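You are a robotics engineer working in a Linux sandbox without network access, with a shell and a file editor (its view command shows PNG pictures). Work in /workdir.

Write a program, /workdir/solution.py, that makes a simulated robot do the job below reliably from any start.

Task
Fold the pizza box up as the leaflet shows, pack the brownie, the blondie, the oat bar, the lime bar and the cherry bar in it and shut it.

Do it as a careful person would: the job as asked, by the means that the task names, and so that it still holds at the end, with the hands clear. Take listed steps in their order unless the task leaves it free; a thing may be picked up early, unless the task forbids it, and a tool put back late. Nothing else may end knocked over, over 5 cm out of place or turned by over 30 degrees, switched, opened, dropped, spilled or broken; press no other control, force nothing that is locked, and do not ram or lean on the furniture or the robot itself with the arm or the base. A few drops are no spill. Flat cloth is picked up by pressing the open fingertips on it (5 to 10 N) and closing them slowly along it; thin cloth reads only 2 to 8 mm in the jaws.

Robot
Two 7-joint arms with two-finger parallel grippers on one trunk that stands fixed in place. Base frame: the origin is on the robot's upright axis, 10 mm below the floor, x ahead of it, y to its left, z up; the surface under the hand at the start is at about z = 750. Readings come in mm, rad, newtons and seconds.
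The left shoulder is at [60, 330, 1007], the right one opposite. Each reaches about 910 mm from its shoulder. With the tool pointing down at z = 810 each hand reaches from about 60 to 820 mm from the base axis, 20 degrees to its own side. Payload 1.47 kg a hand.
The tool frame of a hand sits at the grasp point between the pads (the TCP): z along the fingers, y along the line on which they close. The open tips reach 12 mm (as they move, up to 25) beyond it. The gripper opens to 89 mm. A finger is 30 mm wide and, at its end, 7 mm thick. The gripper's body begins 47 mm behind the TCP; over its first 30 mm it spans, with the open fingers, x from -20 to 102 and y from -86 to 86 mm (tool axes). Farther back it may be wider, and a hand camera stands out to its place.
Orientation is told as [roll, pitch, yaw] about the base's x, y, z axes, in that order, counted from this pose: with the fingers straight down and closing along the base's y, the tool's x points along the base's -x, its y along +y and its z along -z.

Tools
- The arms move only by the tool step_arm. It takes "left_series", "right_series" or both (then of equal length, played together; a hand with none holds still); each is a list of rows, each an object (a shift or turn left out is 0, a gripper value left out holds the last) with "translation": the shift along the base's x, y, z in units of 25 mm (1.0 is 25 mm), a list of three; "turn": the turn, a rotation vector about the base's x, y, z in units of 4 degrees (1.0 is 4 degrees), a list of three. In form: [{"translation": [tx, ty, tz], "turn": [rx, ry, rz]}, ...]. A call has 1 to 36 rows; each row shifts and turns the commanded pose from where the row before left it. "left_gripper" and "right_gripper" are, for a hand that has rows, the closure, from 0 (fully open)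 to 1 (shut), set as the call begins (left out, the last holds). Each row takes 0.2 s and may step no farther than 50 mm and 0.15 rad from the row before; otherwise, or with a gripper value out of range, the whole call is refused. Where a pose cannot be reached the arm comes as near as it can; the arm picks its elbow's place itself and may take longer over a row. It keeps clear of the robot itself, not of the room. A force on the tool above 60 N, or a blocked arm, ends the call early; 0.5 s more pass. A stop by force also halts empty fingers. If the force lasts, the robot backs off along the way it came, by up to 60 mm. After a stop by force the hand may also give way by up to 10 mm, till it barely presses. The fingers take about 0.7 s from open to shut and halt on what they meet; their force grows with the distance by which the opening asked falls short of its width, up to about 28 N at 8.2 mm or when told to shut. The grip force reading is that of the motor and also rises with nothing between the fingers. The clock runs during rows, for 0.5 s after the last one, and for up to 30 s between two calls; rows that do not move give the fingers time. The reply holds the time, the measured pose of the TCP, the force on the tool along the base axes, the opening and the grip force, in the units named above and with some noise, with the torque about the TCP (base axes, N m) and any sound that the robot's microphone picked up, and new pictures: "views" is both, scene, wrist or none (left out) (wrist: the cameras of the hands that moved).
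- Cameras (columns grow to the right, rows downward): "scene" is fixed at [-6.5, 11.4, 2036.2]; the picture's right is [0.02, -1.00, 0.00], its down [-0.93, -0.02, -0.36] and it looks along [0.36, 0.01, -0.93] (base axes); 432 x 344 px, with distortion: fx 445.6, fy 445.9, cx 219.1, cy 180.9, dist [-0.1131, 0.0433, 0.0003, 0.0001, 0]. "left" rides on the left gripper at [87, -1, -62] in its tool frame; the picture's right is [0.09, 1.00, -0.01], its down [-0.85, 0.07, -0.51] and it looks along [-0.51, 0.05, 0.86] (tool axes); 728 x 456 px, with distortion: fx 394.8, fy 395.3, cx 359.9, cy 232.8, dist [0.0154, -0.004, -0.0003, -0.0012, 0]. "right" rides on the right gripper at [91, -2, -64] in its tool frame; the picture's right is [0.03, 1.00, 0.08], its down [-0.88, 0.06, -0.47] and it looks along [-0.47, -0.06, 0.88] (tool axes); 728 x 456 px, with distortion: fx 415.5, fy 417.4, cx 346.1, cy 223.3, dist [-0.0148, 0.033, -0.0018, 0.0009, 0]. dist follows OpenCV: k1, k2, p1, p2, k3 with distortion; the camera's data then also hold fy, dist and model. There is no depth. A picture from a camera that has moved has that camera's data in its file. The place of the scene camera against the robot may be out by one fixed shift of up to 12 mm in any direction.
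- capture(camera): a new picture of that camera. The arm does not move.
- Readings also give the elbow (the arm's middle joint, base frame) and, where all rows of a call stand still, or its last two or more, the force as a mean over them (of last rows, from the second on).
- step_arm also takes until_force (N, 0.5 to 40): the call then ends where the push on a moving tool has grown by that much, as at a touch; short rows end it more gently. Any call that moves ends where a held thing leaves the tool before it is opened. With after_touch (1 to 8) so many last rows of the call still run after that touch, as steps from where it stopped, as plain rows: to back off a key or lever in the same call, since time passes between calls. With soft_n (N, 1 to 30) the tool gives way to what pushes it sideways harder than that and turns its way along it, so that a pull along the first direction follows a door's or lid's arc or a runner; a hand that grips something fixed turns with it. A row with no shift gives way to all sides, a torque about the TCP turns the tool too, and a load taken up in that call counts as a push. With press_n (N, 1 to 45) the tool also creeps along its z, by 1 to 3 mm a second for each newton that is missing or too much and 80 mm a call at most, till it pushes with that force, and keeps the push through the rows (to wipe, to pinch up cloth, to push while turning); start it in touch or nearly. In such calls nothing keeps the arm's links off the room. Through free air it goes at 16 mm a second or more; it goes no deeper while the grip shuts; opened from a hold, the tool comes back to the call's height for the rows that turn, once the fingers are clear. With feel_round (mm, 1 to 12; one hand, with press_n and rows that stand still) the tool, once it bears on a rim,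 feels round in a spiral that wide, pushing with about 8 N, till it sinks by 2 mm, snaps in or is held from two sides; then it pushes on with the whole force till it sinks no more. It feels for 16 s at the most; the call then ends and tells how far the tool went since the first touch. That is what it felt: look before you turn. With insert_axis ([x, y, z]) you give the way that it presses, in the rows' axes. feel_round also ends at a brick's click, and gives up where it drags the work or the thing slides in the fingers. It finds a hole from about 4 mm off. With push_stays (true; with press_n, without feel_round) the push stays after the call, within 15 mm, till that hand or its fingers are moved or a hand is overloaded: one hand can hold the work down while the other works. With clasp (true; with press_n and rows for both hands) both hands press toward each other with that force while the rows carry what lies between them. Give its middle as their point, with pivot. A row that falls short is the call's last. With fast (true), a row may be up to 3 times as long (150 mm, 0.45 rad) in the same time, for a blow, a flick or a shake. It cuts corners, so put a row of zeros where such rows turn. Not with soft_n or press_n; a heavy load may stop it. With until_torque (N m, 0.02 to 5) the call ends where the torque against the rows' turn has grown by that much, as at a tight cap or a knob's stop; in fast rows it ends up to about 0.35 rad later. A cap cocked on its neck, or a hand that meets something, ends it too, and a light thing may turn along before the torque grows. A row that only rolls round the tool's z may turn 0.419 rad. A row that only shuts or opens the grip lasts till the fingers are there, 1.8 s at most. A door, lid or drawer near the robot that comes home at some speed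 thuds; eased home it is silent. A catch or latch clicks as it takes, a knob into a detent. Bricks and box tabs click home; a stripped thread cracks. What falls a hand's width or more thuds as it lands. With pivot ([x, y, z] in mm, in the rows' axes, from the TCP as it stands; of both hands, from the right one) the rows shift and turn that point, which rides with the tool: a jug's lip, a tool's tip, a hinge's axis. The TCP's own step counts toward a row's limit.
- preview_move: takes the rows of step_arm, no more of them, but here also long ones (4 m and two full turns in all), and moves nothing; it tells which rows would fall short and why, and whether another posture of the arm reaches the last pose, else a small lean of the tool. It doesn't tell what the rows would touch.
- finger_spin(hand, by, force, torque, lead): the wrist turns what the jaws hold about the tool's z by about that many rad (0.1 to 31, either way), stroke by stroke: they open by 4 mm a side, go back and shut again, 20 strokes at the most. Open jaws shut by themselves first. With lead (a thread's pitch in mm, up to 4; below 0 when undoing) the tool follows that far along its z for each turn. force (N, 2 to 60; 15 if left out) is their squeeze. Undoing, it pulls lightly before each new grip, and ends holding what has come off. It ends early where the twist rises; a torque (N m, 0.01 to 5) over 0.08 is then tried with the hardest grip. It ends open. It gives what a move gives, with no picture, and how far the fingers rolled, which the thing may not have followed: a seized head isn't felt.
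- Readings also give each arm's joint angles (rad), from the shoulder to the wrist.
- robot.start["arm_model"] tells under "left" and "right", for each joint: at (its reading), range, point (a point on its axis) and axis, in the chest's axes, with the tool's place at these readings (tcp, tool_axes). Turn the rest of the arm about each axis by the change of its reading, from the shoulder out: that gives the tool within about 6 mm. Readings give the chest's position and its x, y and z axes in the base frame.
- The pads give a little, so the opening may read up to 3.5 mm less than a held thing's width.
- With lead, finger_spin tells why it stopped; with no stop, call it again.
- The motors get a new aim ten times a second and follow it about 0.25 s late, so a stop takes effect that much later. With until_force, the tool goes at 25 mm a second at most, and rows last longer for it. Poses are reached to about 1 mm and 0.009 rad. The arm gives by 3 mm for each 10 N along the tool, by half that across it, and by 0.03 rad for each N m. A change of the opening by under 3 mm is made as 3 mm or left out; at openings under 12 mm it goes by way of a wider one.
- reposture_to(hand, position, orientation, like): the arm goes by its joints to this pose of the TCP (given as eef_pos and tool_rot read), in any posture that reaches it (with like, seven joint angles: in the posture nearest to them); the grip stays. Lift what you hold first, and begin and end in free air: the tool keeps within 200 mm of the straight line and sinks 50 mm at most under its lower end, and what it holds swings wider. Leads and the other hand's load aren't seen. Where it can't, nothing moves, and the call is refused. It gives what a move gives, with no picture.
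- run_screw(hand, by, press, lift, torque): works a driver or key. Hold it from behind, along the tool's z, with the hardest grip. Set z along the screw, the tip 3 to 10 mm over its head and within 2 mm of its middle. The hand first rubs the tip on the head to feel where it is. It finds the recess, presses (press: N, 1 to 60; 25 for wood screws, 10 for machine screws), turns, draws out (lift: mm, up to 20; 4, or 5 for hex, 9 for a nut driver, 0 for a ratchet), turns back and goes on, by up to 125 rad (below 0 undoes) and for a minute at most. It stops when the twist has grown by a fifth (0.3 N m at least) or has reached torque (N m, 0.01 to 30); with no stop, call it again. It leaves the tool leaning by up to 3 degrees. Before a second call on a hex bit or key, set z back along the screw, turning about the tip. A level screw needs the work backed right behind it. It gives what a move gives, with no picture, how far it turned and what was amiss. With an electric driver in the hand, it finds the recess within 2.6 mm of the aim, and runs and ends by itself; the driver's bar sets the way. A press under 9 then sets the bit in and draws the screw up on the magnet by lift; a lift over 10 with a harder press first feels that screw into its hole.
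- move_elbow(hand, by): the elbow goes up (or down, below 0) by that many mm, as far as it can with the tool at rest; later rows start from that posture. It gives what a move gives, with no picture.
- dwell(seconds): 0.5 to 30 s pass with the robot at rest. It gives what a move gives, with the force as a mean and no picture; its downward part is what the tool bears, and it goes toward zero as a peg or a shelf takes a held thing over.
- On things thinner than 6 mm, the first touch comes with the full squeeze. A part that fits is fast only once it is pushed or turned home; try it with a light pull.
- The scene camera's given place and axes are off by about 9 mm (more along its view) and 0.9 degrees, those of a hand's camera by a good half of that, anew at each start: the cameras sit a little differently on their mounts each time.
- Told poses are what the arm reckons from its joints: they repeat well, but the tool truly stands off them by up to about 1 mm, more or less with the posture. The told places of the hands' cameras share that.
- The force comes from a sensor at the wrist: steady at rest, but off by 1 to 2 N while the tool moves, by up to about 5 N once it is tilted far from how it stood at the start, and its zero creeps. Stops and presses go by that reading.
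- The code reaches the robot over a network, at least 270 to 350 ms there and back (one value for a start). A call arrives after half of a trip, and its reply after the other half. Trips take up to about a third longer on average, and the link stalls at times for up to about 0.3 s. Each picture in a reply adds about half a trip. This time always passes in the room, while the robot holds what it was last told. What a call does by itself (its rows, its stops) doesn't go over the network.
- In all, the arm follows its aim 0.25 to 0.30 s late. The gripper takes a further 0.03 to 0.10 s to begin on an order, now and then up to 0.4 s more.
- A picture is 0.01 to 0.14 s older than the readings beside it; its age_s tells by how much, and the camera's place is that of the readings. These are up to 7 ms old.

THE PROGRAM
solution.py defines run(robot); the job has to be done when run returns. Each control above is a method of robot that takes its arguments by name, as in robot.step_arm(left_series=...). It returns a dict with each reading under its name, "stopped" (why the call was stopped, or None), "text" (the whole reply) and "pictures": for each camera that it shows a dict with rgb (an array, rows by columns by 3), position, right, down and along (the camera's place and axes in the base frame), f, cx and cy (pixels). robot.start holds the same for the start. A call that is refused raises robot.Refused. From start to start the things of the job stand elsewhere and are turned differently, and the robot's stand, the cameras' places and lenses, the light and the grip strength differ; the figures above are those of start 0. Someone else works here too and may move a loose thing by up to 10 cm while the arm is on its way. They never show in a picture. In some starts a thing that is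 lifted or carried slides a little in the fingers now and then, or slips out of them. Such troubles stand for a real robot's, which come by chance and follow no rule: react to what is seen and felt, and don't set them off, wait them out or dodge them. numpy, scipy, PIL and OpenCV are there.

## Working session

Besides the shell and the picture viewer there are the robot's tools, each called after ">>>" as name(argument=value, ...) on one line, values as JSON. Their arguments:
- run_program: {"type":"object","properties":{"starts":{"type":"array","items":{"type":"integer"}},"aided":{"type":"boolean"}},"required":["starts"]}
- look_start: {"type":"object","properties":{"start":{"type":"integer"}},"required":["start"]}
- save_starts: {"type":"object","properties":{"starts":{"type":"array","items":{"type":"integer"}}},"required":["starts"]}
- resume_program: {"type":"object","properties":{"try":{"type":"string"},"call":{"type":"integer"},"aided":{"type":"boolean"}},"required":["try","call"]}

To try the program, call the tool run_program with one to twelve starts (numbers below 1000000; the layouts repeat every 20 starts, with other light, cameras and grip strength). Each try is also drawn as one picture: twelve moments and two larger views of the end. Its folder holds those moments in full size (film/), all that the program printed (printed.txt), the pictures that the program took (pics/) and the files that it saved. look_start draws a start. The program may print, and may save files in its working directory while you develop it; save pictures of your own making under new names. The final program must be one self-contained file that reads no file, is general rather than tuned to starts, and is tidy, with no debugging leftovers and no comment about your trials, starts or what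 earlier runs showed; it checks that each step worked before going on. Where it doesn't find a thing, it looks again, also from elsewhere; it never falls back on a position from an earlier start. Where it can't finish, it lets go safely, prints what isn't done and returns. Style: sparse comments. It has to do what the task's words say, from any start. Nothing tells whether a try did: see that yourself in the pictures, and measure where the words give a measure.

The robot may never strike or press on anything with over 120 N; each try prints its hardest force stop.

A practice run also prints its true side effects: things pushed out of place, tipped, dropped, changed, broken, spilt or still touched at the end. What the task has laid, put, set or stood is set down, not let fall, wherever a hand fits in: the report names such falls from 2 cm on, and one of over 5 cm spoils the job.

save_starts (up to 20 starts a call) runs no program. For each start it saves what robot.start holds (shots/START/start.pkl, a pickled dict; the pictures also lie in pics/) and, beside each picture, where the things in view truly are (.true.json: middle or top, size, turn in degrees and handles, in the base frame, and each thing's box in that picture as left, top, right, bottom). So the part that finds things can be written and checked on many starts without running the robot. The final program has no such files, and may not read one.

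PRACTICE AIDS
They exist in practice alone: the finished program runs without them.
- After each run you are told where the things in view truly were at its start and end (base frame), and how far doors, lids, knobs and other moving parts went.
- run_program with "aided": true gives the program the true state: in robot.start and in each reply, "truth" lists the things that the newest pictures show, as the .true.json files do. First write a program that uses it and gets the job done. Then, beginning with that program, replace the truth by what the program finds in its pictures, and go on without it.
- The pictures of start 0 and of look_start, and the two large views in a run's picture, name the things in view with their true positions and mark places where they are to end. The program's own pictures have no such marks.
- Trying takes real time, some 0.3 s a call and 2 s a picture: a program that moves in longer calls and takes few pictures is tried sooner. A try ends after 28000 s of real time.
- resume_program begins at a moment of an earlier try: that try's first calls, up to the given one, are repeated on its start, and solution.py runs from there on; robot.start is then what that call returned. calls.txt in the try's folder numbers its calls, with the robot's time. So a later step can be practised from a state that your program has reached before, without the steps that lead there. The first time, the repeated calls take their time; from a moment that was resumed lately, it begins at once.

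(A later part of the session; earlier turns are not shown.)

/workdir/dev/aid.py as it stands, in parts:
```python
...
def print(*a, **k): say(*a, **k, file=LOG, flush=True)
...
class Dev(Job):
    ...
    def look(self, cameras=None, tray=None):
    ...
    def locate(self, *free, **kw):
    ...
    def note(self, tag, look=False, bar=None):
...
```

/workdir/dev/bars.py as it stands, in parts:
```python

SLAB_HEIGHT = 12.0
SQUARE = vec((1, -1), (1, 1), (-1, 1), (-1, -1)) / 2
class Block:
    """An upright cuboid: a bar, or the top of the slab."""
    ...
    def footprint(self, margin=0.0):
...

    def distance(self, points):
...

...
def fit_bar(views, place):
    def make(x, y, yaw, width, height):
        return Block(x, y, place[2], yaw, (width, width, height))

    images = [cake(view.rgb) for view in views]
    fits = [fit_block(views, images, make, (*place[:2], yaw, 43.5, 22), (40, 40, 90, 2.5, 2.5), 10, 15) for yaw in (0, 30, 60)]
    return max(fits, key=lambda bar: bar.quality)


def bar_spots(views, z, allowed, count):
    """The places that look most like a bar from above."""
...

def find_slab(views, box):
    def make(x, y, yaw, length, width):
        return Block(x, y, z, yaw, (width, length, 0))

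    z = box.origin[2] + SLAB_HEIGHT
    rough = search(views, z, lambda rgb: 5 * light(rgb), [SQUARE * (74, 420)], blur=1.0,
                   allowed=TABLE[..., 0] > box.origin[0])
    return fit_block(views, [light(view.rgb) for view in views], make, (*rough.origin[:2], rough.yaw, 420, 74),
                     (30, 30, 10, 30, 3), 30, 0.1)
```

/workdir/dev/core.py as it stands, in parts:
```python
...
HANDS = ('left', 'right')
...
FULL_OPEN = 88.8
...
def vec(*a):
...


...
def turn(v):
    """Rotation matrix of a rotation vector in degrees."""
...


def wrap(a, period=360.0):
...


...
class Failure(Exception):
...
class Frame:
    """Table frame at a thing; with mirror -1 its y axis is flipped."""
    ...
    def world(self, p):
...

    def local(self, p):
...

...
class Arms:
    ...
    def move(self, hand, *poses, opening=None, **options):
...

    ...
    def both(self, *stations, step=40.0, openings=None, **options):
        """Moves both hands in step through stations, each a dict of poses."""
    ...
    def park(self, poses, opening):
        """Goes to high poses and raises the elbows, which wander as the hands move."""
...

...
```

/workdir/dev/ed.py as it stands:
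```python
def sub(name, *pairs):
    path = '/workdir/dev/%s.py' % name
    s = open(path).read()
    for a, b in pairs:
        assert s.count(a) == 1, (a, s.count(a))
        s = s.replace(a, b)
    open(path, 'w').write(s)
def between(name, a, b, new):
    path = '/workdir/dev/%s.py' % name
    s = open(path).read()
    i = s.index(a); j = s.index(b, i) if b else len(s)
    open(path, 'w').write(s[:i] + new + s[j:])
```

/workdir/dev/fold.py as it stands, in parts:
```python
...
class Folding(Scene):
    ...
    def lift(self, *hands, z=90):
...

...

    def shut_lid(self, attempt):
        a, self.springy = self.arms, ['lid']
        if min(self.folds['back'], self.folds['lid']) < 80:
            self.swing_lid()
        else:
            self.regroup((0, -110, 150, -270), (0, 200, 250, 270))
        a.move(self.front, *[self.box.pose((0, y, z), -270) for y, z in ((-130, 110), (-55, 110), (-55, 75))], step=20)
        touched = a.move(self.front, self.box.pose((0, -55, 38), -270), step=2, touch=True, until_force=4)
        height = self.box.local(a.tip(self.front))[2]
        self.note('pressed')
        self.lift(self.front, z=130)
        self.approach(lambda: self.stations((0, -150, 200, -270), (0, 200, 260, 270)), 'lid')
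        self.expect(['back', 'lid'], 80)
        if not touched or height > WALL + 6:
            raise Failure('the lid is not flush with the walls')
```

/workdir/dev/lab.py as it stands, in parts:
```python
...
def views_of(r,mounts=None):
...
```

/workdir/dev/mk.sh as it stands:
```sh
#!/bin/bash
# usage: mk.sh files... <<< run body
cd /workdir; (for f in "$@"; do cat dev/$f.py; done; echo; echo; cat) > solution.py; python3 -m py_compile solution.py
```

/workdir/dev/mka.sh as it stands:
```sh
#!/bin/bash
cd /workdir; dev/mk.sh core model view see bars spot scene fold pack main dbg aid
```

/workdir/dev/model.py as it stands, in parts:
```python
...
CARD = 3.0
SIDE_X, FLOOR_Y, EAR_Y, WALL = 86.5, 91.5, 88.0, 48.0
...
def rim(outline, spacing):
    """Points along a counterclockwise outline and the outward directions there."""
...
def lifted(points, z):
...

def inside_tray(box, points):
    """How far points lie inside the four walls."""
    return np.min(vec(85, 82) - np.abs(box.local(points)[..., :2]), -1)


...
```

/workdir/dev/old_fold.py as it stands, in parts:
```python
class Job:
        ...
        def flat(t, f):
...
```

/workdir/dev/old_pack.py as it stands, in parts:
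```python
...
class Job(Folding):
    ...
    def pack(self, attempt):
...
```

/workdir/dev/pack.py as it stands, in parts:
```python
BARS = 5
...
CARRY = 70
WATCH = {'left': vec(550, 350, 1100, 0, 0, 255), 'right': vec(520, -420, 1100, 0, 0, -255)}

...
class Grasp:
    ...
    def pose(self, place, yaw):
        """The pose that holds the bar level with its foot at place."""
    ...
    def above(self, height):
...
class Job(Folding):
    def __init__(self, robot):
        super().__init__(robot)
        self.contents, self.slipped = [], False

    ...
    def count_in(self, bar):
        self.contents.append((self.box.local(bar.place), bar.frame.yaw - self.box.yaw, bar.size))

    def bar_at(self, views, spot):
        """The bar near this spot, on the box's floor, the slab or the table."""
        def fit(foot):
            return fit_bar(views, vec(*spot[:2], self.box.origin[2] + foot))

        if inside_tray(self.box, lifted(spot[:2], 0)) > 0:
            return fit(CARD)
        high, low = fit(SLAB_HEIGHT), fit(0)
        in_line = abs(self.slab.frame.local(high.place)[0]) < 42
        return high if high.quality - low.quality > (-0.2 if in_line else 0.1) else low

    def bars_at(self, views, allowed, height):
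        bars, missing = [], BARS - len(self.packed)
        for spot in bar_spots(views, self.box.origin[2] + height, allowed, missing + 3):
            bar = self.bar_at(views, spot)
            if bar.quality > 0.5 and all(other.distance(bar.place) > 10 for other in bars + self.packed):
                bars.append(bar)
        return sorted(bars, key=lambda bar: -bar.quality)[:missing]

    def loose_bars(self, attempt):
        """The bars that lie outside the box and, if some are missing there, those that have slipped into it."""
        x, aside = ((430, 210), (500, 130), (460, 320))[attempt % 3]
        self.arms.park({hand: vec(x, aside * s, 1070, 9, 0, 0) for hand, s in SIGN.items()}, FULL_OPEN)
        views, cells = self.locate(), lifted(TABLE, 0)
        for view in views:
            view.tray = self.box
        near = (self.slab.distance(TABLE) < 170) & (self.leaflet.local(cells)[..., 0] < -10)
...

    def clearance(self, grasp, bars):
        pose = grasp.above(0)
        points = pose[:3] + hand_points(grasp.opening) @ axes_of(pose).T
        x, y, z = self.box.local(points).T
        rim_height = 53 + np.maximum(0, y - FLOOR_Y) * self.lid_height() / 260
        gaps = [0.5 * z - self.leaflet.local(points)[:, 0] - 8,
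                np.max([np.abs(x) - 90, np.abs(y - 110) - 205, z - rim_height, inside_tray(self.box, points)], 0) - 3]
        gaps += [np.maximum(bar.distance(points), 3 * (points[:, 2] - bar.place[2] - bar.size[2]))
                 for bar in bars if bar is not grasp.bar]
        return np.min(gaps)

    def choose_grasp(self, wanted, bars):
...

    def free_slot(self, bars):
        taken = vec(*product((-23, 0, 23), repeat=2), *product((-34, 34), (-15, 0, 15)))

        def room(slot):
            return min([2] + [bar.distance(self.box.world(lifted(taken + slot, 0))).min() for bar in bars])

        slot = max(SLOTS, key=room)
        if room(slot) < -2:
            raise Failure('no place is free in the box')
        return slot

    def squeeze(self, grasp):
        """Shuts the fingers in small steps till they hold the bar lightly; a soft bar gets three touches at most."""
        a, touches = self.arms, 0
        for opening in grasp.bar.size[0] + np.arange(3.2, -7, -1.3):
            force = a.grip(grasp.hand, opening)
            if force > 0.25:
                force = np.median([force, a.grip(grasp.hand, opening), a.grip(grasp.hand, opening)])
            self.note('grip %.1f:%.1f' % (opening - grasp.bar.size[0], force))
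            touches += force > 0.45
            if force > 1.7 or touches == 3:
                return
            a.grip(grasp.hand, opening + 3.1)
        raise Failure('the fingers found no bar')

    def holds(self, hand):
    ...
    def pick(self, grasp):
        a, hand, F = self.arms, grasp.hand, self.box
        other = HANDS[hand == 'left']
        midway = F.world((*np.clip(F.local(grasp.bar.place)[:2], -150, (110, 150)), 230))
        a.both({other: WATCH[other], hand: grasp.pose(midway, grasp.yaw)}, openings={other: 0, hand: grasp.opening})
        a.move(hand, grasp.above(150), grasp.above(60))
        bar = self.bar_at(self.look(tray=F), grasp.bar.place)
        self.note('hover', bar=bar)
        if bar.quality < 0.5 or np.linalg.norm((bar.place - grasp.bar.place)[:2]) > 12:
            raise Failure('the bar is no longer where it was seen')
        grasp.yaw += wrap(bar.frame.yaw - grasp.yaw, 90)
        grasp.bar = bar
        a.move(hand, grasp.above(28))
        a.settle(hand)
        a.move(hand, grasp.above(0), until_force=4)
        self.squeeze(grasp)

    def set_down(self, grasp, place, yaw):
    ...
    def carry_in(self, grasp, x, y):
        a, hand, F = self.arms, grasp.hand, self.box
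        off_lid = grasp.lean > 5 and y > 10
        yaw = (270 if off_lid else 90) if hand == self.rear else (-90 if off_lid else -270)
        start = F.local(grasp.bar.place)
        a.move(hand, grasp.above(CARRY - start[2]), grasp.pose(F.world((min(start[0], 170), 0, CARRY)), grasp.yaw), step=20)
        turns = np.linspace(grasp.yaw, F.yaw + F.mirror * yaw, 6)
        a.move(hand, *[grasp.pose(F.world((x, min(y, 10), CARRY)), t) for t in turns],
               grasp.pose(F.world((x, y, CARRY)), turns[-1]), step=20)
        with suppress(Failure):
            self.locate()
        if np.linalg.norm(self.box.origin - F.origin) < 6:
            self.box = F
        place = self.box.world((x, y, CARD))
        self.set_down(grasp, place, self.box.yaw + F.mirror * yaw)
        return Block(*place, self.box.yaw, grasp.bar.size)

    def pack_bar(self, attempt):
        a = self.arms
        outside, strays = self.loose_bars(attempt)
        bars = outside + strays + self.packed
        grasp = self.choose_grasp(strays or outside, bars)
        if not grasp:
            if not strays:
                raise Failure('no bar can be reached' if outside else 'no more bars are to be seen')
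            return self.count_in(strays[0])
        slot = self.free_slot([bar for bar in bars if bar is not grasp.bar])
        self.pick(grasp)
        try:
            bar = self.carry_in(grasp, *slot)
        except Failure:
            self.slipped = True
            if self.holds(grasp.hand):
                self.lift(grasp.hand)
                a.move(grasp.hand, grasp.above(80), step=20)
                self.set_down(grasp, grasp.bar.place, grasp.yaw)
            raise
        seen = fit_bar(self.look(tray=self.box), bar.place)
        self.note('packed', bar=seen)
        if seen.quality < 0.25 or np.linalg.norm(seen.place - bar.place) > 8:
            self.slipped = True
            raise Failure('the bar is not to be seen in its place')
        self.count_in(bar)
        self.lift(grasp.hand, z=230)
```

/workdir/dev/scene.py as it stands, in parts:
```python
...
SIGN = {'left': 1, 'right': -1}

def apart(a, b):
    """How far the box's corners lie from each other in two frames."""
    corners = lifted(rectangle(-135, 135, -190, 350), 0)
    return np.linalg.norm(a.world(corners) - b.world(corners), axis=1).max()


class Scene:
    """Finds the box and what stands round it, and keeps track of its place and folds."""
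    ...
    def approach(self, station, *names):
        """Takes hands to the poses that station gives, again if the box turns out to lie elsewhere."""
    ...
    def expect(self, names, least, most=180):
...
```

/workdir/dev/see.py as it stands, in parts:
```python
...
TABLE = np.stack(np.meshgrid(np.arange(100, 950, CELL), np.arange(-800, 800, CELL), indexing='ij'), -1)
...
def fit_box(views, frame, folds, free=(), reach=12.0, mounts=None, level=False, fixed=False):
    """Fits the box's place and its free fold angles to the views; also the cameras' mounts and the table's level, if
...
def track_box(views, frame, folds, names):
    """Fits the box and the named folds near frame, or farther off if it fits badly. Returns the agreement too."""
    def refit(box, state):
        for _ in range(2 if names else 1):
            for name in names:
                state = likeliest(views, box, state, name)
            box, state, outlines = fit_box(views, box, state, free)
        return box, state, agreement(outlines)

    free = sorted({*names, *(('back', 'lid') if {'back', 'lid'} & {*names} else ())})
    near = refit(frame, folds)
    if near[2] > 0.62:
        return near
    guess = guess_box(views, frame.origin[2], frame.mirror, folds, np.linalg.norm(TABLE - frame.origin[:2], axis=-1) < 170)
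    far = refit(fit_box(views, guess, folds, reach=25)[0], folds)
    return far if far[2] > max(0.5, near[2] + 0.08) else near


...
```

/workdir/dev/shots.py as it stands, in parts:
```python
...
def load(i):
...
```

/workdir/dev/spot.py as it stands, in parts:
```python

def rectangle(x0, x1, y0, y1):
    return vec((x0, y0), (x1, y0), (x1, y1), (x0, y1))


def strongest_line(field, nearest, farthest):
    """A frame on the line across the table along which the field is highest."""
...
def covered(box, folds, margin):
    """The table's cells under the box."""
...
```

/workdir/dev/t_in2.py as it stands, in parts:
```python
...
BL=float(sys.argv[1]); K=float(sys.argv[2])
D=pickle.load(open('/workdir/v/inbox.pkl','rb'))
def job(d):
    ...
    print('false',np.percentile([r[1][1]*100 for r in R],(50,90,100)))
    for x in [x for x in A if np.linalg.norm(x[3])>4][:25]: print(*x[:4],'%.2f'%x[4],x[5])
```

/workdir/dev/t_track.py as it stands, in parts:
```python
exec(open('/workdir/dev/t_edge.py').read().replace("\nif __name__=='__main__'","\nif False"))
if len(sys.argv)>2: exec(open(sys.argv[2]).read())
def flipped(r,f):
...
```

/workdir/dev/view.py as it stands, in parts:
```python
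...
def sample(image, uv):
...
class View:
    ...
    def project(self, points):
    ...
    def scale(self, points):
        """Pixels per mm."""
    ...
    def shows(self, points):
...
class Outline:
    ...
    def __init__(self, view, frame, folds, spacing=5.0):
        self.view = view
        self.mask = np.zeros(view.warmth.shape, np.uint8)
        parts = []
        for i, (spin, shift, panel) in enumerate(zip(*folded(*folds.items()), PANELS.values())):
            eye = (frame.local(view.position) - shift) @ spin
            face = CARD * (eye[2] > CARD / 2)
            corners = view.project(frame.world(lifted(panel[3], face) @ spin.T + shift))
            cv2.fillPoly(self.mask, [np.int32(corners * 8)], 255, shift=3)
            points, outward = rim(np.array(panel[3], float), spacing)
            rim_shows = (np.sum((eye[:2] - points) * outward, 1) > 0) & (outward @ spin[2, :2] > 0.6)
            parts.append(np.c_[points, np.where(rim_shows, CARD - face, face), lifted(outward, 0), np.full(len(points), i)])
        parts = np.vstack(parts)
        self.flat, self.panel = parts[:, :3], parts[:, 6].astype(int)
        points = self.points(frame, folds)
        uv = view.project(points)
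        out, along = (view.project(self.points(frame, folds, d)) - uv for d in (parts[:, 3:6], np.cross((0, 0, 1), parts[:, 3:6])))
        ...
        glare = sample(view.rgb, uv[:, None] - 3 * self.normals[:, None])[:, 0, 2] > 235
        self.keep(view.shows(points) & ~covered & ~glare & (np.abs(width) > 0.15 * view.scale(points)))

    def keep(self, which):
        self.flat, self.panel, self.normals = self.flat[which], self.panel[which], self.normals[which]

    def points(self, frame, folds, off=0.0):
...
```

View /workdir/v/b.png

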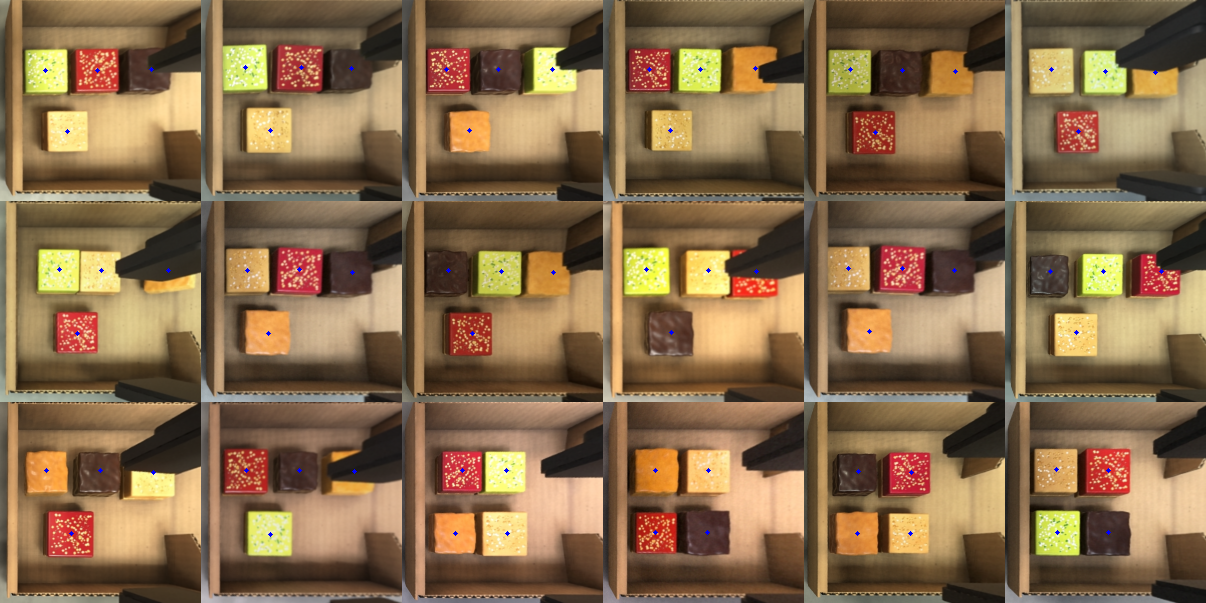

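```bash
cd /workdir && cat > /tmp/inbox.py <<'E'
def tops_in(view, box):
    """For each mm of the box's floor, how much a bar's top shows there by its four edges, and at which yaw."""
    grid, scores = np.stack(np.mgrid[-110:111, -110:111], -1).astype(float), []
    def colours(points, z):
        return np.log(sample(view.rgb, view.project(box.world(lifted(points, z)))) + 4)
    def hue(image):
        return image - image.mean(-1, keepdims=True)
    card = np.median(hue(colours(rim(SQUARE * 150, 5)[0][None], CARD))[0], 0)
    for yaw in range(-45, 45, 5):
        spin = turn([0, 0, yaw])[:2, :2]
        image = cv2.GaussianBlur(colours(grid @ spin.T, CARD + 22), (0, 0), BL)
        score = cv2.blur(np.tanh(np.linalg.norm(hue(image) - card, axis=-1) / float(sys.argv[3])), (41, 41))
        for axis, (along, across) in enumerate((((33, 1), (1, 5)), ((1, 33), (5, 1)))):
            step = np.linalg.norm(cv2.blur(np.gradient(image, axis=axis), along), axis=-1)
            step = (step + cv2.dilate(step, np.ones(across[::-1]))) / 2
            step = step / (step + K)
            score *= (np.roll(step, 22, axis) * np.roll(step, -22, axis)) ** 0.25
        scores.append(sample(score, (grid[40:-40, 40:-40] @ spin + 110)[..., ::-1]))
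    vis=cv2.erode(np.uint8(view.shows(box.world(lifted(grid,25)))),np.ones((20,20)))[40:-40,40:-40]
    vis[:8]=vis[-8:]=vis[:,:8]=0
    return np.max(scores, 0)*vis, 5 * np.argmax(scores, 0) - 45
E
sed -i 's/if np.linalg.norm(x\[3\])>4\]\[:25\]/if np.linalg.norm(x[3])>5 and x[5]==1][:8]/; s/,.size.,np.min(\[x\[6\] for x in a\],0),np.max(\[x\[6\] for x in a\],0))/)/' dev/t_in2.py
for p in "0.8 0.05 0.12" "0.8 0.1 0.12" "0.8 0.03 0.2"; do echo $p; python3 dev/t_in2.py $p; done
```

```text
0.8 0.05 0.12
282 time 0.24
brownie 39 err [2.4 5.3 7.9] score [52.7 61.8 69.1]
blondie 39 err [1.7 3.3 4.4] score [53.9 59.8 71.8]
oat bar 25 err [1.7 3.3 5.3] score [64.9 75.  83.3]
lime bar 45 err [1.6 3.3 4.2] score [62.6 70.7 79.8]
cherry bar 50 err [1.8 3.8 7.5] score [79.2 83.2 85.8]
false [29.1 36.6 46.1]
100_start0:44 oat bar [30.1 27.3] [-3.1 -4.3] 0.72 1.0
105_start3:32 brownie [-30.2 -55.4] [-2.8  4.4] 0.62 1.0
105_start3:36 cherry bar [-29.6  55.6] [ 1.6 -5.6] 0.83 1.0
105_start3:40 brownie [-30.2 -55.4] [ 5.2 -2.6] 0.69 1.0
105_start3:44 cherry bar [-29.6  55.6] [ 3.6 -6.6] 0.84 1.0
105_start4:28 brownie [-31.   -0.2] [-4.  -4.8] 0.64 1.0
105_start4:32 brownie [-31.   -0.2] [-1.  -7.8] 0.64 1.0
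105_start7:36 brownie [-32.3  -1.7] [-2.7 -6.3] 0.62 1.0
0.8 0.1 0.12
282 time 0.27
brownie 39 err [3.  5.7 7.9] score [43.5 52.9 59. ]
blondie 39 err [1.5 2.9 3.4] score [44.8 49.3 61.7]
oat bar 25 err [1.7 3.3 5.3] score [50.5 61.  72.3]
lime bar 45 err [1.7 3.2 4.2] score [49.7 58.3 69.8]
cherry bar 50 err [1.8 3.8 7.1] score [67.2 71.9 76.1]
false [20.1 25.5 37. ]
100_start0:44 oat bar [30.1 27.3] [-3.1 -4.3] 0.59 1.0
100_start9:49 brownie [-30.8  -3.7] [1.8 4.7] 0.63 1.0
105_start3:32 brownie [-30.2 -55.4] [-3.8  4.4] 0.54 1.0
105_start3:36 cherry bar [-29.6  55.6] [ 1.6 -5.6] 0.72 1.0
105_start3:40 brownie [-30.2 -55.4] [5.2 1.4] 0.60 1.0
105_start3:44 cherry bar [-29.6  55.6] [ 2.6 -6.6] 0.72 1.0
105_start4:28 brownie [-31.   -0.2] [-4.  -4.8] 0.57 1.0
105_start4:32 brownie [-31.   -0.2] [-1.  -7.8] 0.54 1.0
0.8 0.03 0.2
282 time 0.26
brownie 39 err [ 3.1 11.6 15.4] score [40.7 48.2 57.2]
blondie 39 err [ 2.6  4.7 17.2] score [43.  48.3 58.7]
oat bar 25 err [2.  3.4 4.8] score [68.4 79.2 85.9]
lime bar 45 err [ 1.7  4.2 14.4] score [52.5 63.3 73.7]
cherry bar 50 err [1.7 3.2 4.6] score [80.7 84.3 87.7]
false [25.5 33.6 37.5]
100_start5:48 brownie [-31.9  50.5] [ -1.1 -12.5] 0.41 1.0
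100_start5:56 brownie [-31.7  50.4] [  0.7 -11.4] 0.48 1.0
102_start12:35 brownie [-30.1  -2.9] [ 1.1 -5.1] 0.55 1.0
102_start12:45 brownie [-30.1  -1.9] [ 3.1 11.9] 0.53 1.0
102_start17:33 blondie [-28.9 -53.6] [-3.1 15.6] 0.49 1.0
102_start17:33 lime bar [-29.4   0.4] [ -0.6 -14.4] 0.55 1.0
105_start12:35 brownie [-30.1 -54.4] [1.1 9.4] 0.53 1.0
105_start12:43 brownie [-31.1 -54.4] [ 4.1 11.4] 0.47 1.0
```

```bash
cd /workdir && grep -n "def bar_in_tray" dev/bars.py; cp dev/pack.py dev/old_pack4.py; python3 - <<'E'
import sys; sys.path.insert(0,'dev')
from ed import *
sub('bars', ('''def find_slab(views, box):''', '''def bar_in_tray(view, box, known):
    """The bar, other than the known ones, that a view from above shows in the box: four edges round a hue unlike the card's."""
    def colours(points, z):
        return cv2.GaussianBlur(np.log(sample(view.rgb, view.project(box.world(lifted(points, z)))) + 4), (0, 0), 0.8)

    grid, top = np.stack(np.mgrid[-110.0:111, -110.0:111], -1), CARD + BAR_HEIGHT
    cells = grid[46:-46, 46:-40]
    places = box.world(lifted(cells, CARD))
    vacant = np.all([view.shows(places)] + [bar.distance(places) > 15 for bar in known], 0)
    card, options = np.median(colours(rim(SQUARE * 150, 5)[0][None], CARD)[0], 0), []
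    for yaw in range(-45, 45, 5):
        spin = turn([0, 0, yaw])[:2, :2]
        image = colours(grid @ spin.T, top)
        score = cv2.blur(np.tanh(np.std(image - card, -1) / 0.07), (41, 41))
        for axis, (along, across) in enumerate((((33, 1), (5, 1)), ((1, 33), (1, 5)))):
            step = np.linalg.norm(cv2.blur(np.gradient(image, axis=axis), along), axis=-1)
            step += cv2.dilate(step, np.ones(across))
            step /= step + 0.1
            score *= (np.roll(step, 22, axis) * np.roll(step, -22, axis)) ** 0.25
        score = sample(score, (cells @ spin + 110)[..., ::-1]) * vacant
        options.append((score.max(), *places.reshape(-1, 3)[score.argmax()], box.yaw + box.mirror * yaw))
    return Block(*max(options)[1:], (46, 46, BAR_HEIGHT)) if max(options)[0] > 0.48 else None


def find_slab(views, box):'''), ("SLAB_HEIGHT = 12.0", "SLAB_HEIGHT, BAR_HEIGHT = 12.0, 22.0"), ("43.5, 22)", "43.5, BAR_HEIGHT)"))
between('pack', "    def bar_at(", "    def clearance(", '''    def bar_at(self, views, spot):
        """The bar near this spot, on the slab or on the table."""
        high, low = (fit_bar(views, vec(*spot[:2], self.box.origin[2] + foot)) for foot in (SLAB_HEIGHT, 0))
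        in_line = abs(self.slab.frame.local(high.place)[0]) < 42
        return high if high.quality - low.quality > (-0.2 if in_line else 0.1) else low

    def loose_bars(self, attempt):
        x, aside = ((430, 210), (500, 130), (460, 320))[attempt % 3]
        self.arms.park({hand: vec(x, aside * s, 1070, 9, 0, 0) for hand, s in SIGN.items()}, FULL_OPEN)
        views, bars, missing = self.locate(), [], BARS - len(self.packed)
        for view in views:
            view.tray = self.box
        near = (self.slab.distance(TABLE) < 170) & (self.leaflet.local(lifted(TABLE, 0))[..., 0] < -10)
        for spot in bar_spots(views, self.slab.place[2], near & ~covered(self.box, self.folds, 10), missing + 3):
            bar = self.bar_at(views, spot)
            if bar.quality > 0.5 and inside_tray(self.box, bar.place) < 0 and all(other.distance(bar.place) > 10 for other in bars):
                bars.append(bar)
        return sorted(bars, key=lambda bar: -bar.quality)[:missing]

    def newcomer(self, hand):
        """Looks into the box from above for a bar that isn't counted yet."""
        yaw = self.arms.aim[hand][5]
        views = self.approach(lambda: {**WATCH, hand: Frame(*self.box.origin, yaw).pose((45, 0, 200), lean=(15, 0))})
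        return bar_in_tray(views[HANDS.index(hand)], self.box, self.packed)

''')
sub('pack', ("vec(550, 350, 1100, 0, 0, 255), 'right': vec(520, -420, 1100, 0, 0, -255)", "vec(550, 340, 1100, 3, 10, 255), 'right': vec(520, -420, 1100, 3, -12, -255)"),
("np.arange(3.2, -7, -1.3)", "np.arange(3.2, -9, -1.3)"),
("    def free_slot(self, bars):\n        taken = vec(", "    def free_slot(self):\n        bars, taken = self.packed, vec("),
("""        other = HANDS[hand == 'left']
""", ""),
("a.both({other: WATCH[other], hand: grasp.pose(midway, grasp.yaw)}, openings={other: 0, hand: grasp.opening})", "a.both({**WATCH, hand: grasp.pose(midway, grasp.yaw)}, openings={hand: grasp.opening})"),
("""        bar = self.bar_at(self.look(tray=F), grasp.bar.place)
        self.note('hover', bar=bar)
        if bar.quality < 0.5 or np.linalg.norm((bar.place - grasp.bar.place)[:2]) > 12:
            raise Failure('the bar is no longer where it was seen')
        grasp.yaw += wrap(bar.frame.yaw - grasp.yaw, 90)
        grasp.bar = bar
""", """        if inside_tray(F, grasp.bar.place) < 0:
            bar = self.bar_at(self.look(tray=F), grasp.bar.place)
            self.note('hover', bar=bar)
            if bar.quality < 0.5 or np.linalg.norm((bar.place - grasp.bar.place)[:2]) > 12:
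                raise Failure('the bar is no longer where it was seen')
            grasp.yaw += wrap(bar.frame.yaw - grasp.yaw, 90)
            grasp.bar = bar
"""),
("""        place = self.box.world((x, y, CARD))
        self.set_down(grasp, place, self.box.yaw + F.mirror * yaw)
        return Block(*place, self.box.yaw, grasp.bar.size)
""", """        self.set_down(grasp, self.box.world((x, y, CARD)), self.box.yaw + F.mirror * yaw)
"""))
between('pack', "    def pack_bar(", None, '''    def pack_bar(self, attempt):
        def astray(bar):
            return np.abs(self.box.local(bar.place)[:2] - slot).max() + abs(wrap(bar.frame.yaw - self.box.yaw, 90)) / 4 > 8

        a, slot, outside = self.arms, self.free_slot(), self.loose_bars(attempt)
        stray = self.slipped and len(outside + self.packed) < BARS and self.newcomer(self.front)
        grasp = self.choose_grasp([stray] if stray else outside, outside + self.packed)
        if stray and not (grasp and astray(stray)):
            return self.count_in(stray)
        if not grasp:
            raise Failure('no bar can be reached' if outside else 'no more bars are to be seen')
        self.pick(grasp)
        self.slipped = True
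        try:
            self.carry_in(grasp, *slot)
        except Failure:
            if self.holds(grasp.hand):
                self.lift(grasp.hand)
                a.move(grasp.hand, grasp.above(80), step=20)
                self.set_down(grasp, grasp.bar.place, grasp.yaw)
            raise
        seen = self.newcomer(grasp.hand)
        self.note('packed' if seen else 'UNSEEN', bar=seen)
        if seen and astray(seen):
            raise Failure('the bar lies off its place')
        self.count_in(Block(*self.box.world((*slot, CARD)), self.box.yaw, grasp.bar.size))
''')
sub('pack', ("""        self.contents.append((self.box.local(bar.place), bar.frame.yaw - self.box.yaw, bar.size))
""", """        self.contents.append((self.box.local(bar.place), bar.frame.yaw - self.box.yaw, bar.size))
        self.slipped = False
"""))
s=open('dev/pack.py').read().replace('self.slipped','self.under_way'); open('dev/pack.py','w').write(s)
A='''def apart(a, b):
    """How far the box's corners lie from each other in two frames."""
    corners = lifted(rectangle(-135, 135, -190, 350), 0)
    return np.linalg.norm(a.world(corners) - b.world(corners), axis=1).max()


'''
Rr='''def rectangle(x0, x1, y0, y1):
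    return vec((x0, y0), (x1, y0), (x1, y1), (x0, y1))


'''
sub('scene',(A,'')); sub('spot',(Rr,''))
sub('model',('def inside_tray(', Rr+A+'def inside_tray('))
sub('see', ("def refit(box, state):", "def refit(box, state, reach=12.0):"), ("fit_box(views, box, state, free)\n", "fit_box(views, box, state, free, reach)\n"),
("""    near = refit(frame, folds)
""", """    near = refit(frame, folds)
    if apart(near[0], frame) > 8:
        unmoved = refit(frame, folds, 3.0)
        near = unmoved if unmoved[2] > near[2] - 0.03 else near
"""))
sub('fold', ("""        if min(self.folds['back'], self.folds['lid']) < 80:
""", """        if self.lid_is_open():
"""), ("""        self.expect(['back', 'lid'], 80)
        if not touched or height > WALL + 6:
""", """        if self.lid_is_open() or not touched or height > WALL + 6:
"""), ("""    def shut_lid(self, attempt):""", """    def lid_is_open(self):
        return self.folds['back'] + self.folds['lid'] < 165

    def shut_lid(self, attempt):"""))
E
echo 'def run(robot): dev_run(Dev(robot), tries=3)' | dev/mka.sh
cat > dev/t_in4.py <<'E'
exec(open('/workdir/dev/t_edge.py').read().replace("\nif __name__=='__main__'","\nif False"))
D=pickle.load(open('/workdir/v/inbox.pkl','rb'))
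def job(d):
    name,c,s,m,g,B,box=d
    v=views_of(dict(shots=[(c,s)],mounts={c:m}))[0]; G=Frame(*g); out=[]
    K={n:Block(*G.world((*b[0][:2],3)),b[1],b[2]) for n,b in B.items()}
    for n in K:
        if not v.shows(lifted(K[n].footprint(),G.origin[2]+25)).all(): continue
        b=bar_in_tray(v,G,[k for q,k in K.items() if q!=n])
        out.append((name,n,np.abs(G.local(b.place)-B[n][0])[:2].max() if b else -1, abs(wrap(b.frame.yaw-B[n][1],90)) if b else 0))
    b=bar_in_tray(v,G,list(K.values()))
    return out,b and (name,G.local(b.place))
if __name__=='__main__':
    with Pool(2) as P: R=P.map(job,[d for d in D if d[0][:3]>=sys.argv[1]])
    A=sum([r[0] for r in R],[]); print(len(A),'err',np.percentile([a[2] for a in A],(50,90,100)),'yaw',np.percentile([a[3] for a in A],(50,90,100)),[a for a in A if not 0<=a[2]<6],'false',[r[1] for r in R if r[1]])
E
python3 dev/t_in4.py 105; RUNS=106 python3 dev/t_track.py same 2>&1 | cut -c1-160 | grep -v -e fold_sides -e fold_wings
```

```text
117 err [1.7 3.8 7.8] yaw [ 0.1  0.9 15.1] [('105_start3:44', 'cherry bar', np.float64(6.623487507592074), np.float64(0.8085451864330793)), ('105_start4:32', 'brownie', np.float64(7.847063243871834), np.float64(15.065660767621196)), ('105_start7:36', 'brownie', np.float64(6.2855097213168545), np.float64(0.9290664784877549))] false [('105_start12:35', array([57., 46.,  3.])), ('105_start21:35', array([-57.,  70.,   3.])), ('106_start10:38', array([60., 58.,  3.])), ('106_start10:39', array([60., 58.,  3.])), ('106_start10:48', array([58., 70.,  3.])), ('106_start10:55', array([-50.,  55.,   3.])), ('106_start15:34', array([64., 70.,  3.])), ('106_start16:34', array([-57.,  70.,   3.])), ('106_start16:35', array([-57.,  70.,   3.])), ('106_start8:39', array([-57.,  70.,   3.]))]
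190 pos err 50/90/98 [1.  2.  2.6] yaw 90 0.39 match 2/10/50 [57.5 65.2 80.2] time 1.65
106_start10 17 crease_wings 0.85 [0.3 1.5] {'near wing': (105, 65)}
106_start14 13 crease_front 0.74 [-0.4  0.4] {'front': (33, 46)}
106_start8 33 pack_bar 0.63 [-0.5 20.4] {}
```

```bash
cd /workdir && python3 - <<'E'
import sys; sys.path.insert(0,'dev')
from ed import *
between('bars', "def bar_in_tray(", "def find_slab(", '''def bar_in_tray(view, box, known):
    """The bar, other than the known ones, that a view from above shows in the box: four edges round a hue unlike the card's."""
    def colours(points):
        return cv2.GaussianBlur(np.log(sample(view.rgb, view.project(points)) + 4), (0, 0), 0.8)

    grid = np.stack(np.mgrid[-110.0:111, -110.0:111], -1)
    cells = grid[46:-46, 46:-40]
    places = box.world(lifted(cells, CARD))
    vacant = np.all([bar.distance(places) > 15 for bar in known], 0)
    card, options = np.median(colours(box.world(lifted(rim(SQUARE * 150, 5)[0][None], CARD)))[0], 0), []
    for yaw in range(-45, 45, 5):
        spin = turn([0, 0, yaw])[:2, :2]
        tops = box.world(lifted(grid @ spin.T, CARD + BAR_HEIGHT))
        image = colours(tops)
        score = cv2.blur(np.tanh(np.std(image - card, -1) / 0.07) * view.shows(tops), (41, 41))
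        for axis, (along, across) in enumerate((((33, 1), (5, 1)), ((1, 33), (1, 5)))):
            step = np.linalg.norm(cv2.blur(np.gradient(image, axis=axis), along), axis=-1)
            step += cv2.dilate(step, np.ones(across))
            step /= step + 0.1
            score *= (np.roll(step, 22, axis) * np.roll(step, -22, axis)) ** 0.25
        score = sample(score, (cells @ spin + 110)[..., ::-1]) * vacant
        options.append((score.max(), *places.reshape(-1, 3)[score.argmax()], box.yaw + box.mirror * yaw))
    return Block(*max(options)[1:], (46, 46, BAR_HEIGHT)) if max(options)[0] > 0.48 else None


''')
sub('view', ("""        self.keep(view.shows(points) & ~covered & ~glare & (np.abs(width) > 0.15 * view.scale(points)))

    def keep(self, which):
        self.flat, self.panel, self.normals = self.flat[which], self.panel[which], self.normals[which]
""", """        keep = view.shows(points) & ~covered & ~glare & (np.abs(width) > 0.15 * view.scale(points))
        self.flat, self.panel, self.normals = self.flat[keep], self.panel[keep], self.normals[keep]
"""))
E
python3 dev/t_in4.py 105; echo 'def run(robot): dev_run(Dev(robot), tries=3)' | dev/mka.sh
```

```text
117 err [1.7 3.8 7.8] yaw [ 0.1  0.9 15.1] [('105_start3:44', 'cherry bar', np.float64(6.623487507592074), np.float64(0.8085451864330793)), ('105_start4:32', 'brownie', np.float64(7.847063243871834), np.float64(15.065660767621196)), ('105_start7:36', 'brownie', np.float64(6.2855097213168545), np.float64(0.9290664784877549))] false [('106_start10:55', array([-50.,  55.,   3.]))]
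```

```bash
cd /workdir && grep -c "def newcomer" solution.py && tail -1 solution.py && python3 -m py_compile solution.py && ls runs | tail -3
```

```text
1
def run(robot): dev_run(Dev(robot), tries=3)
106_start15
106_start16
106_start8
```

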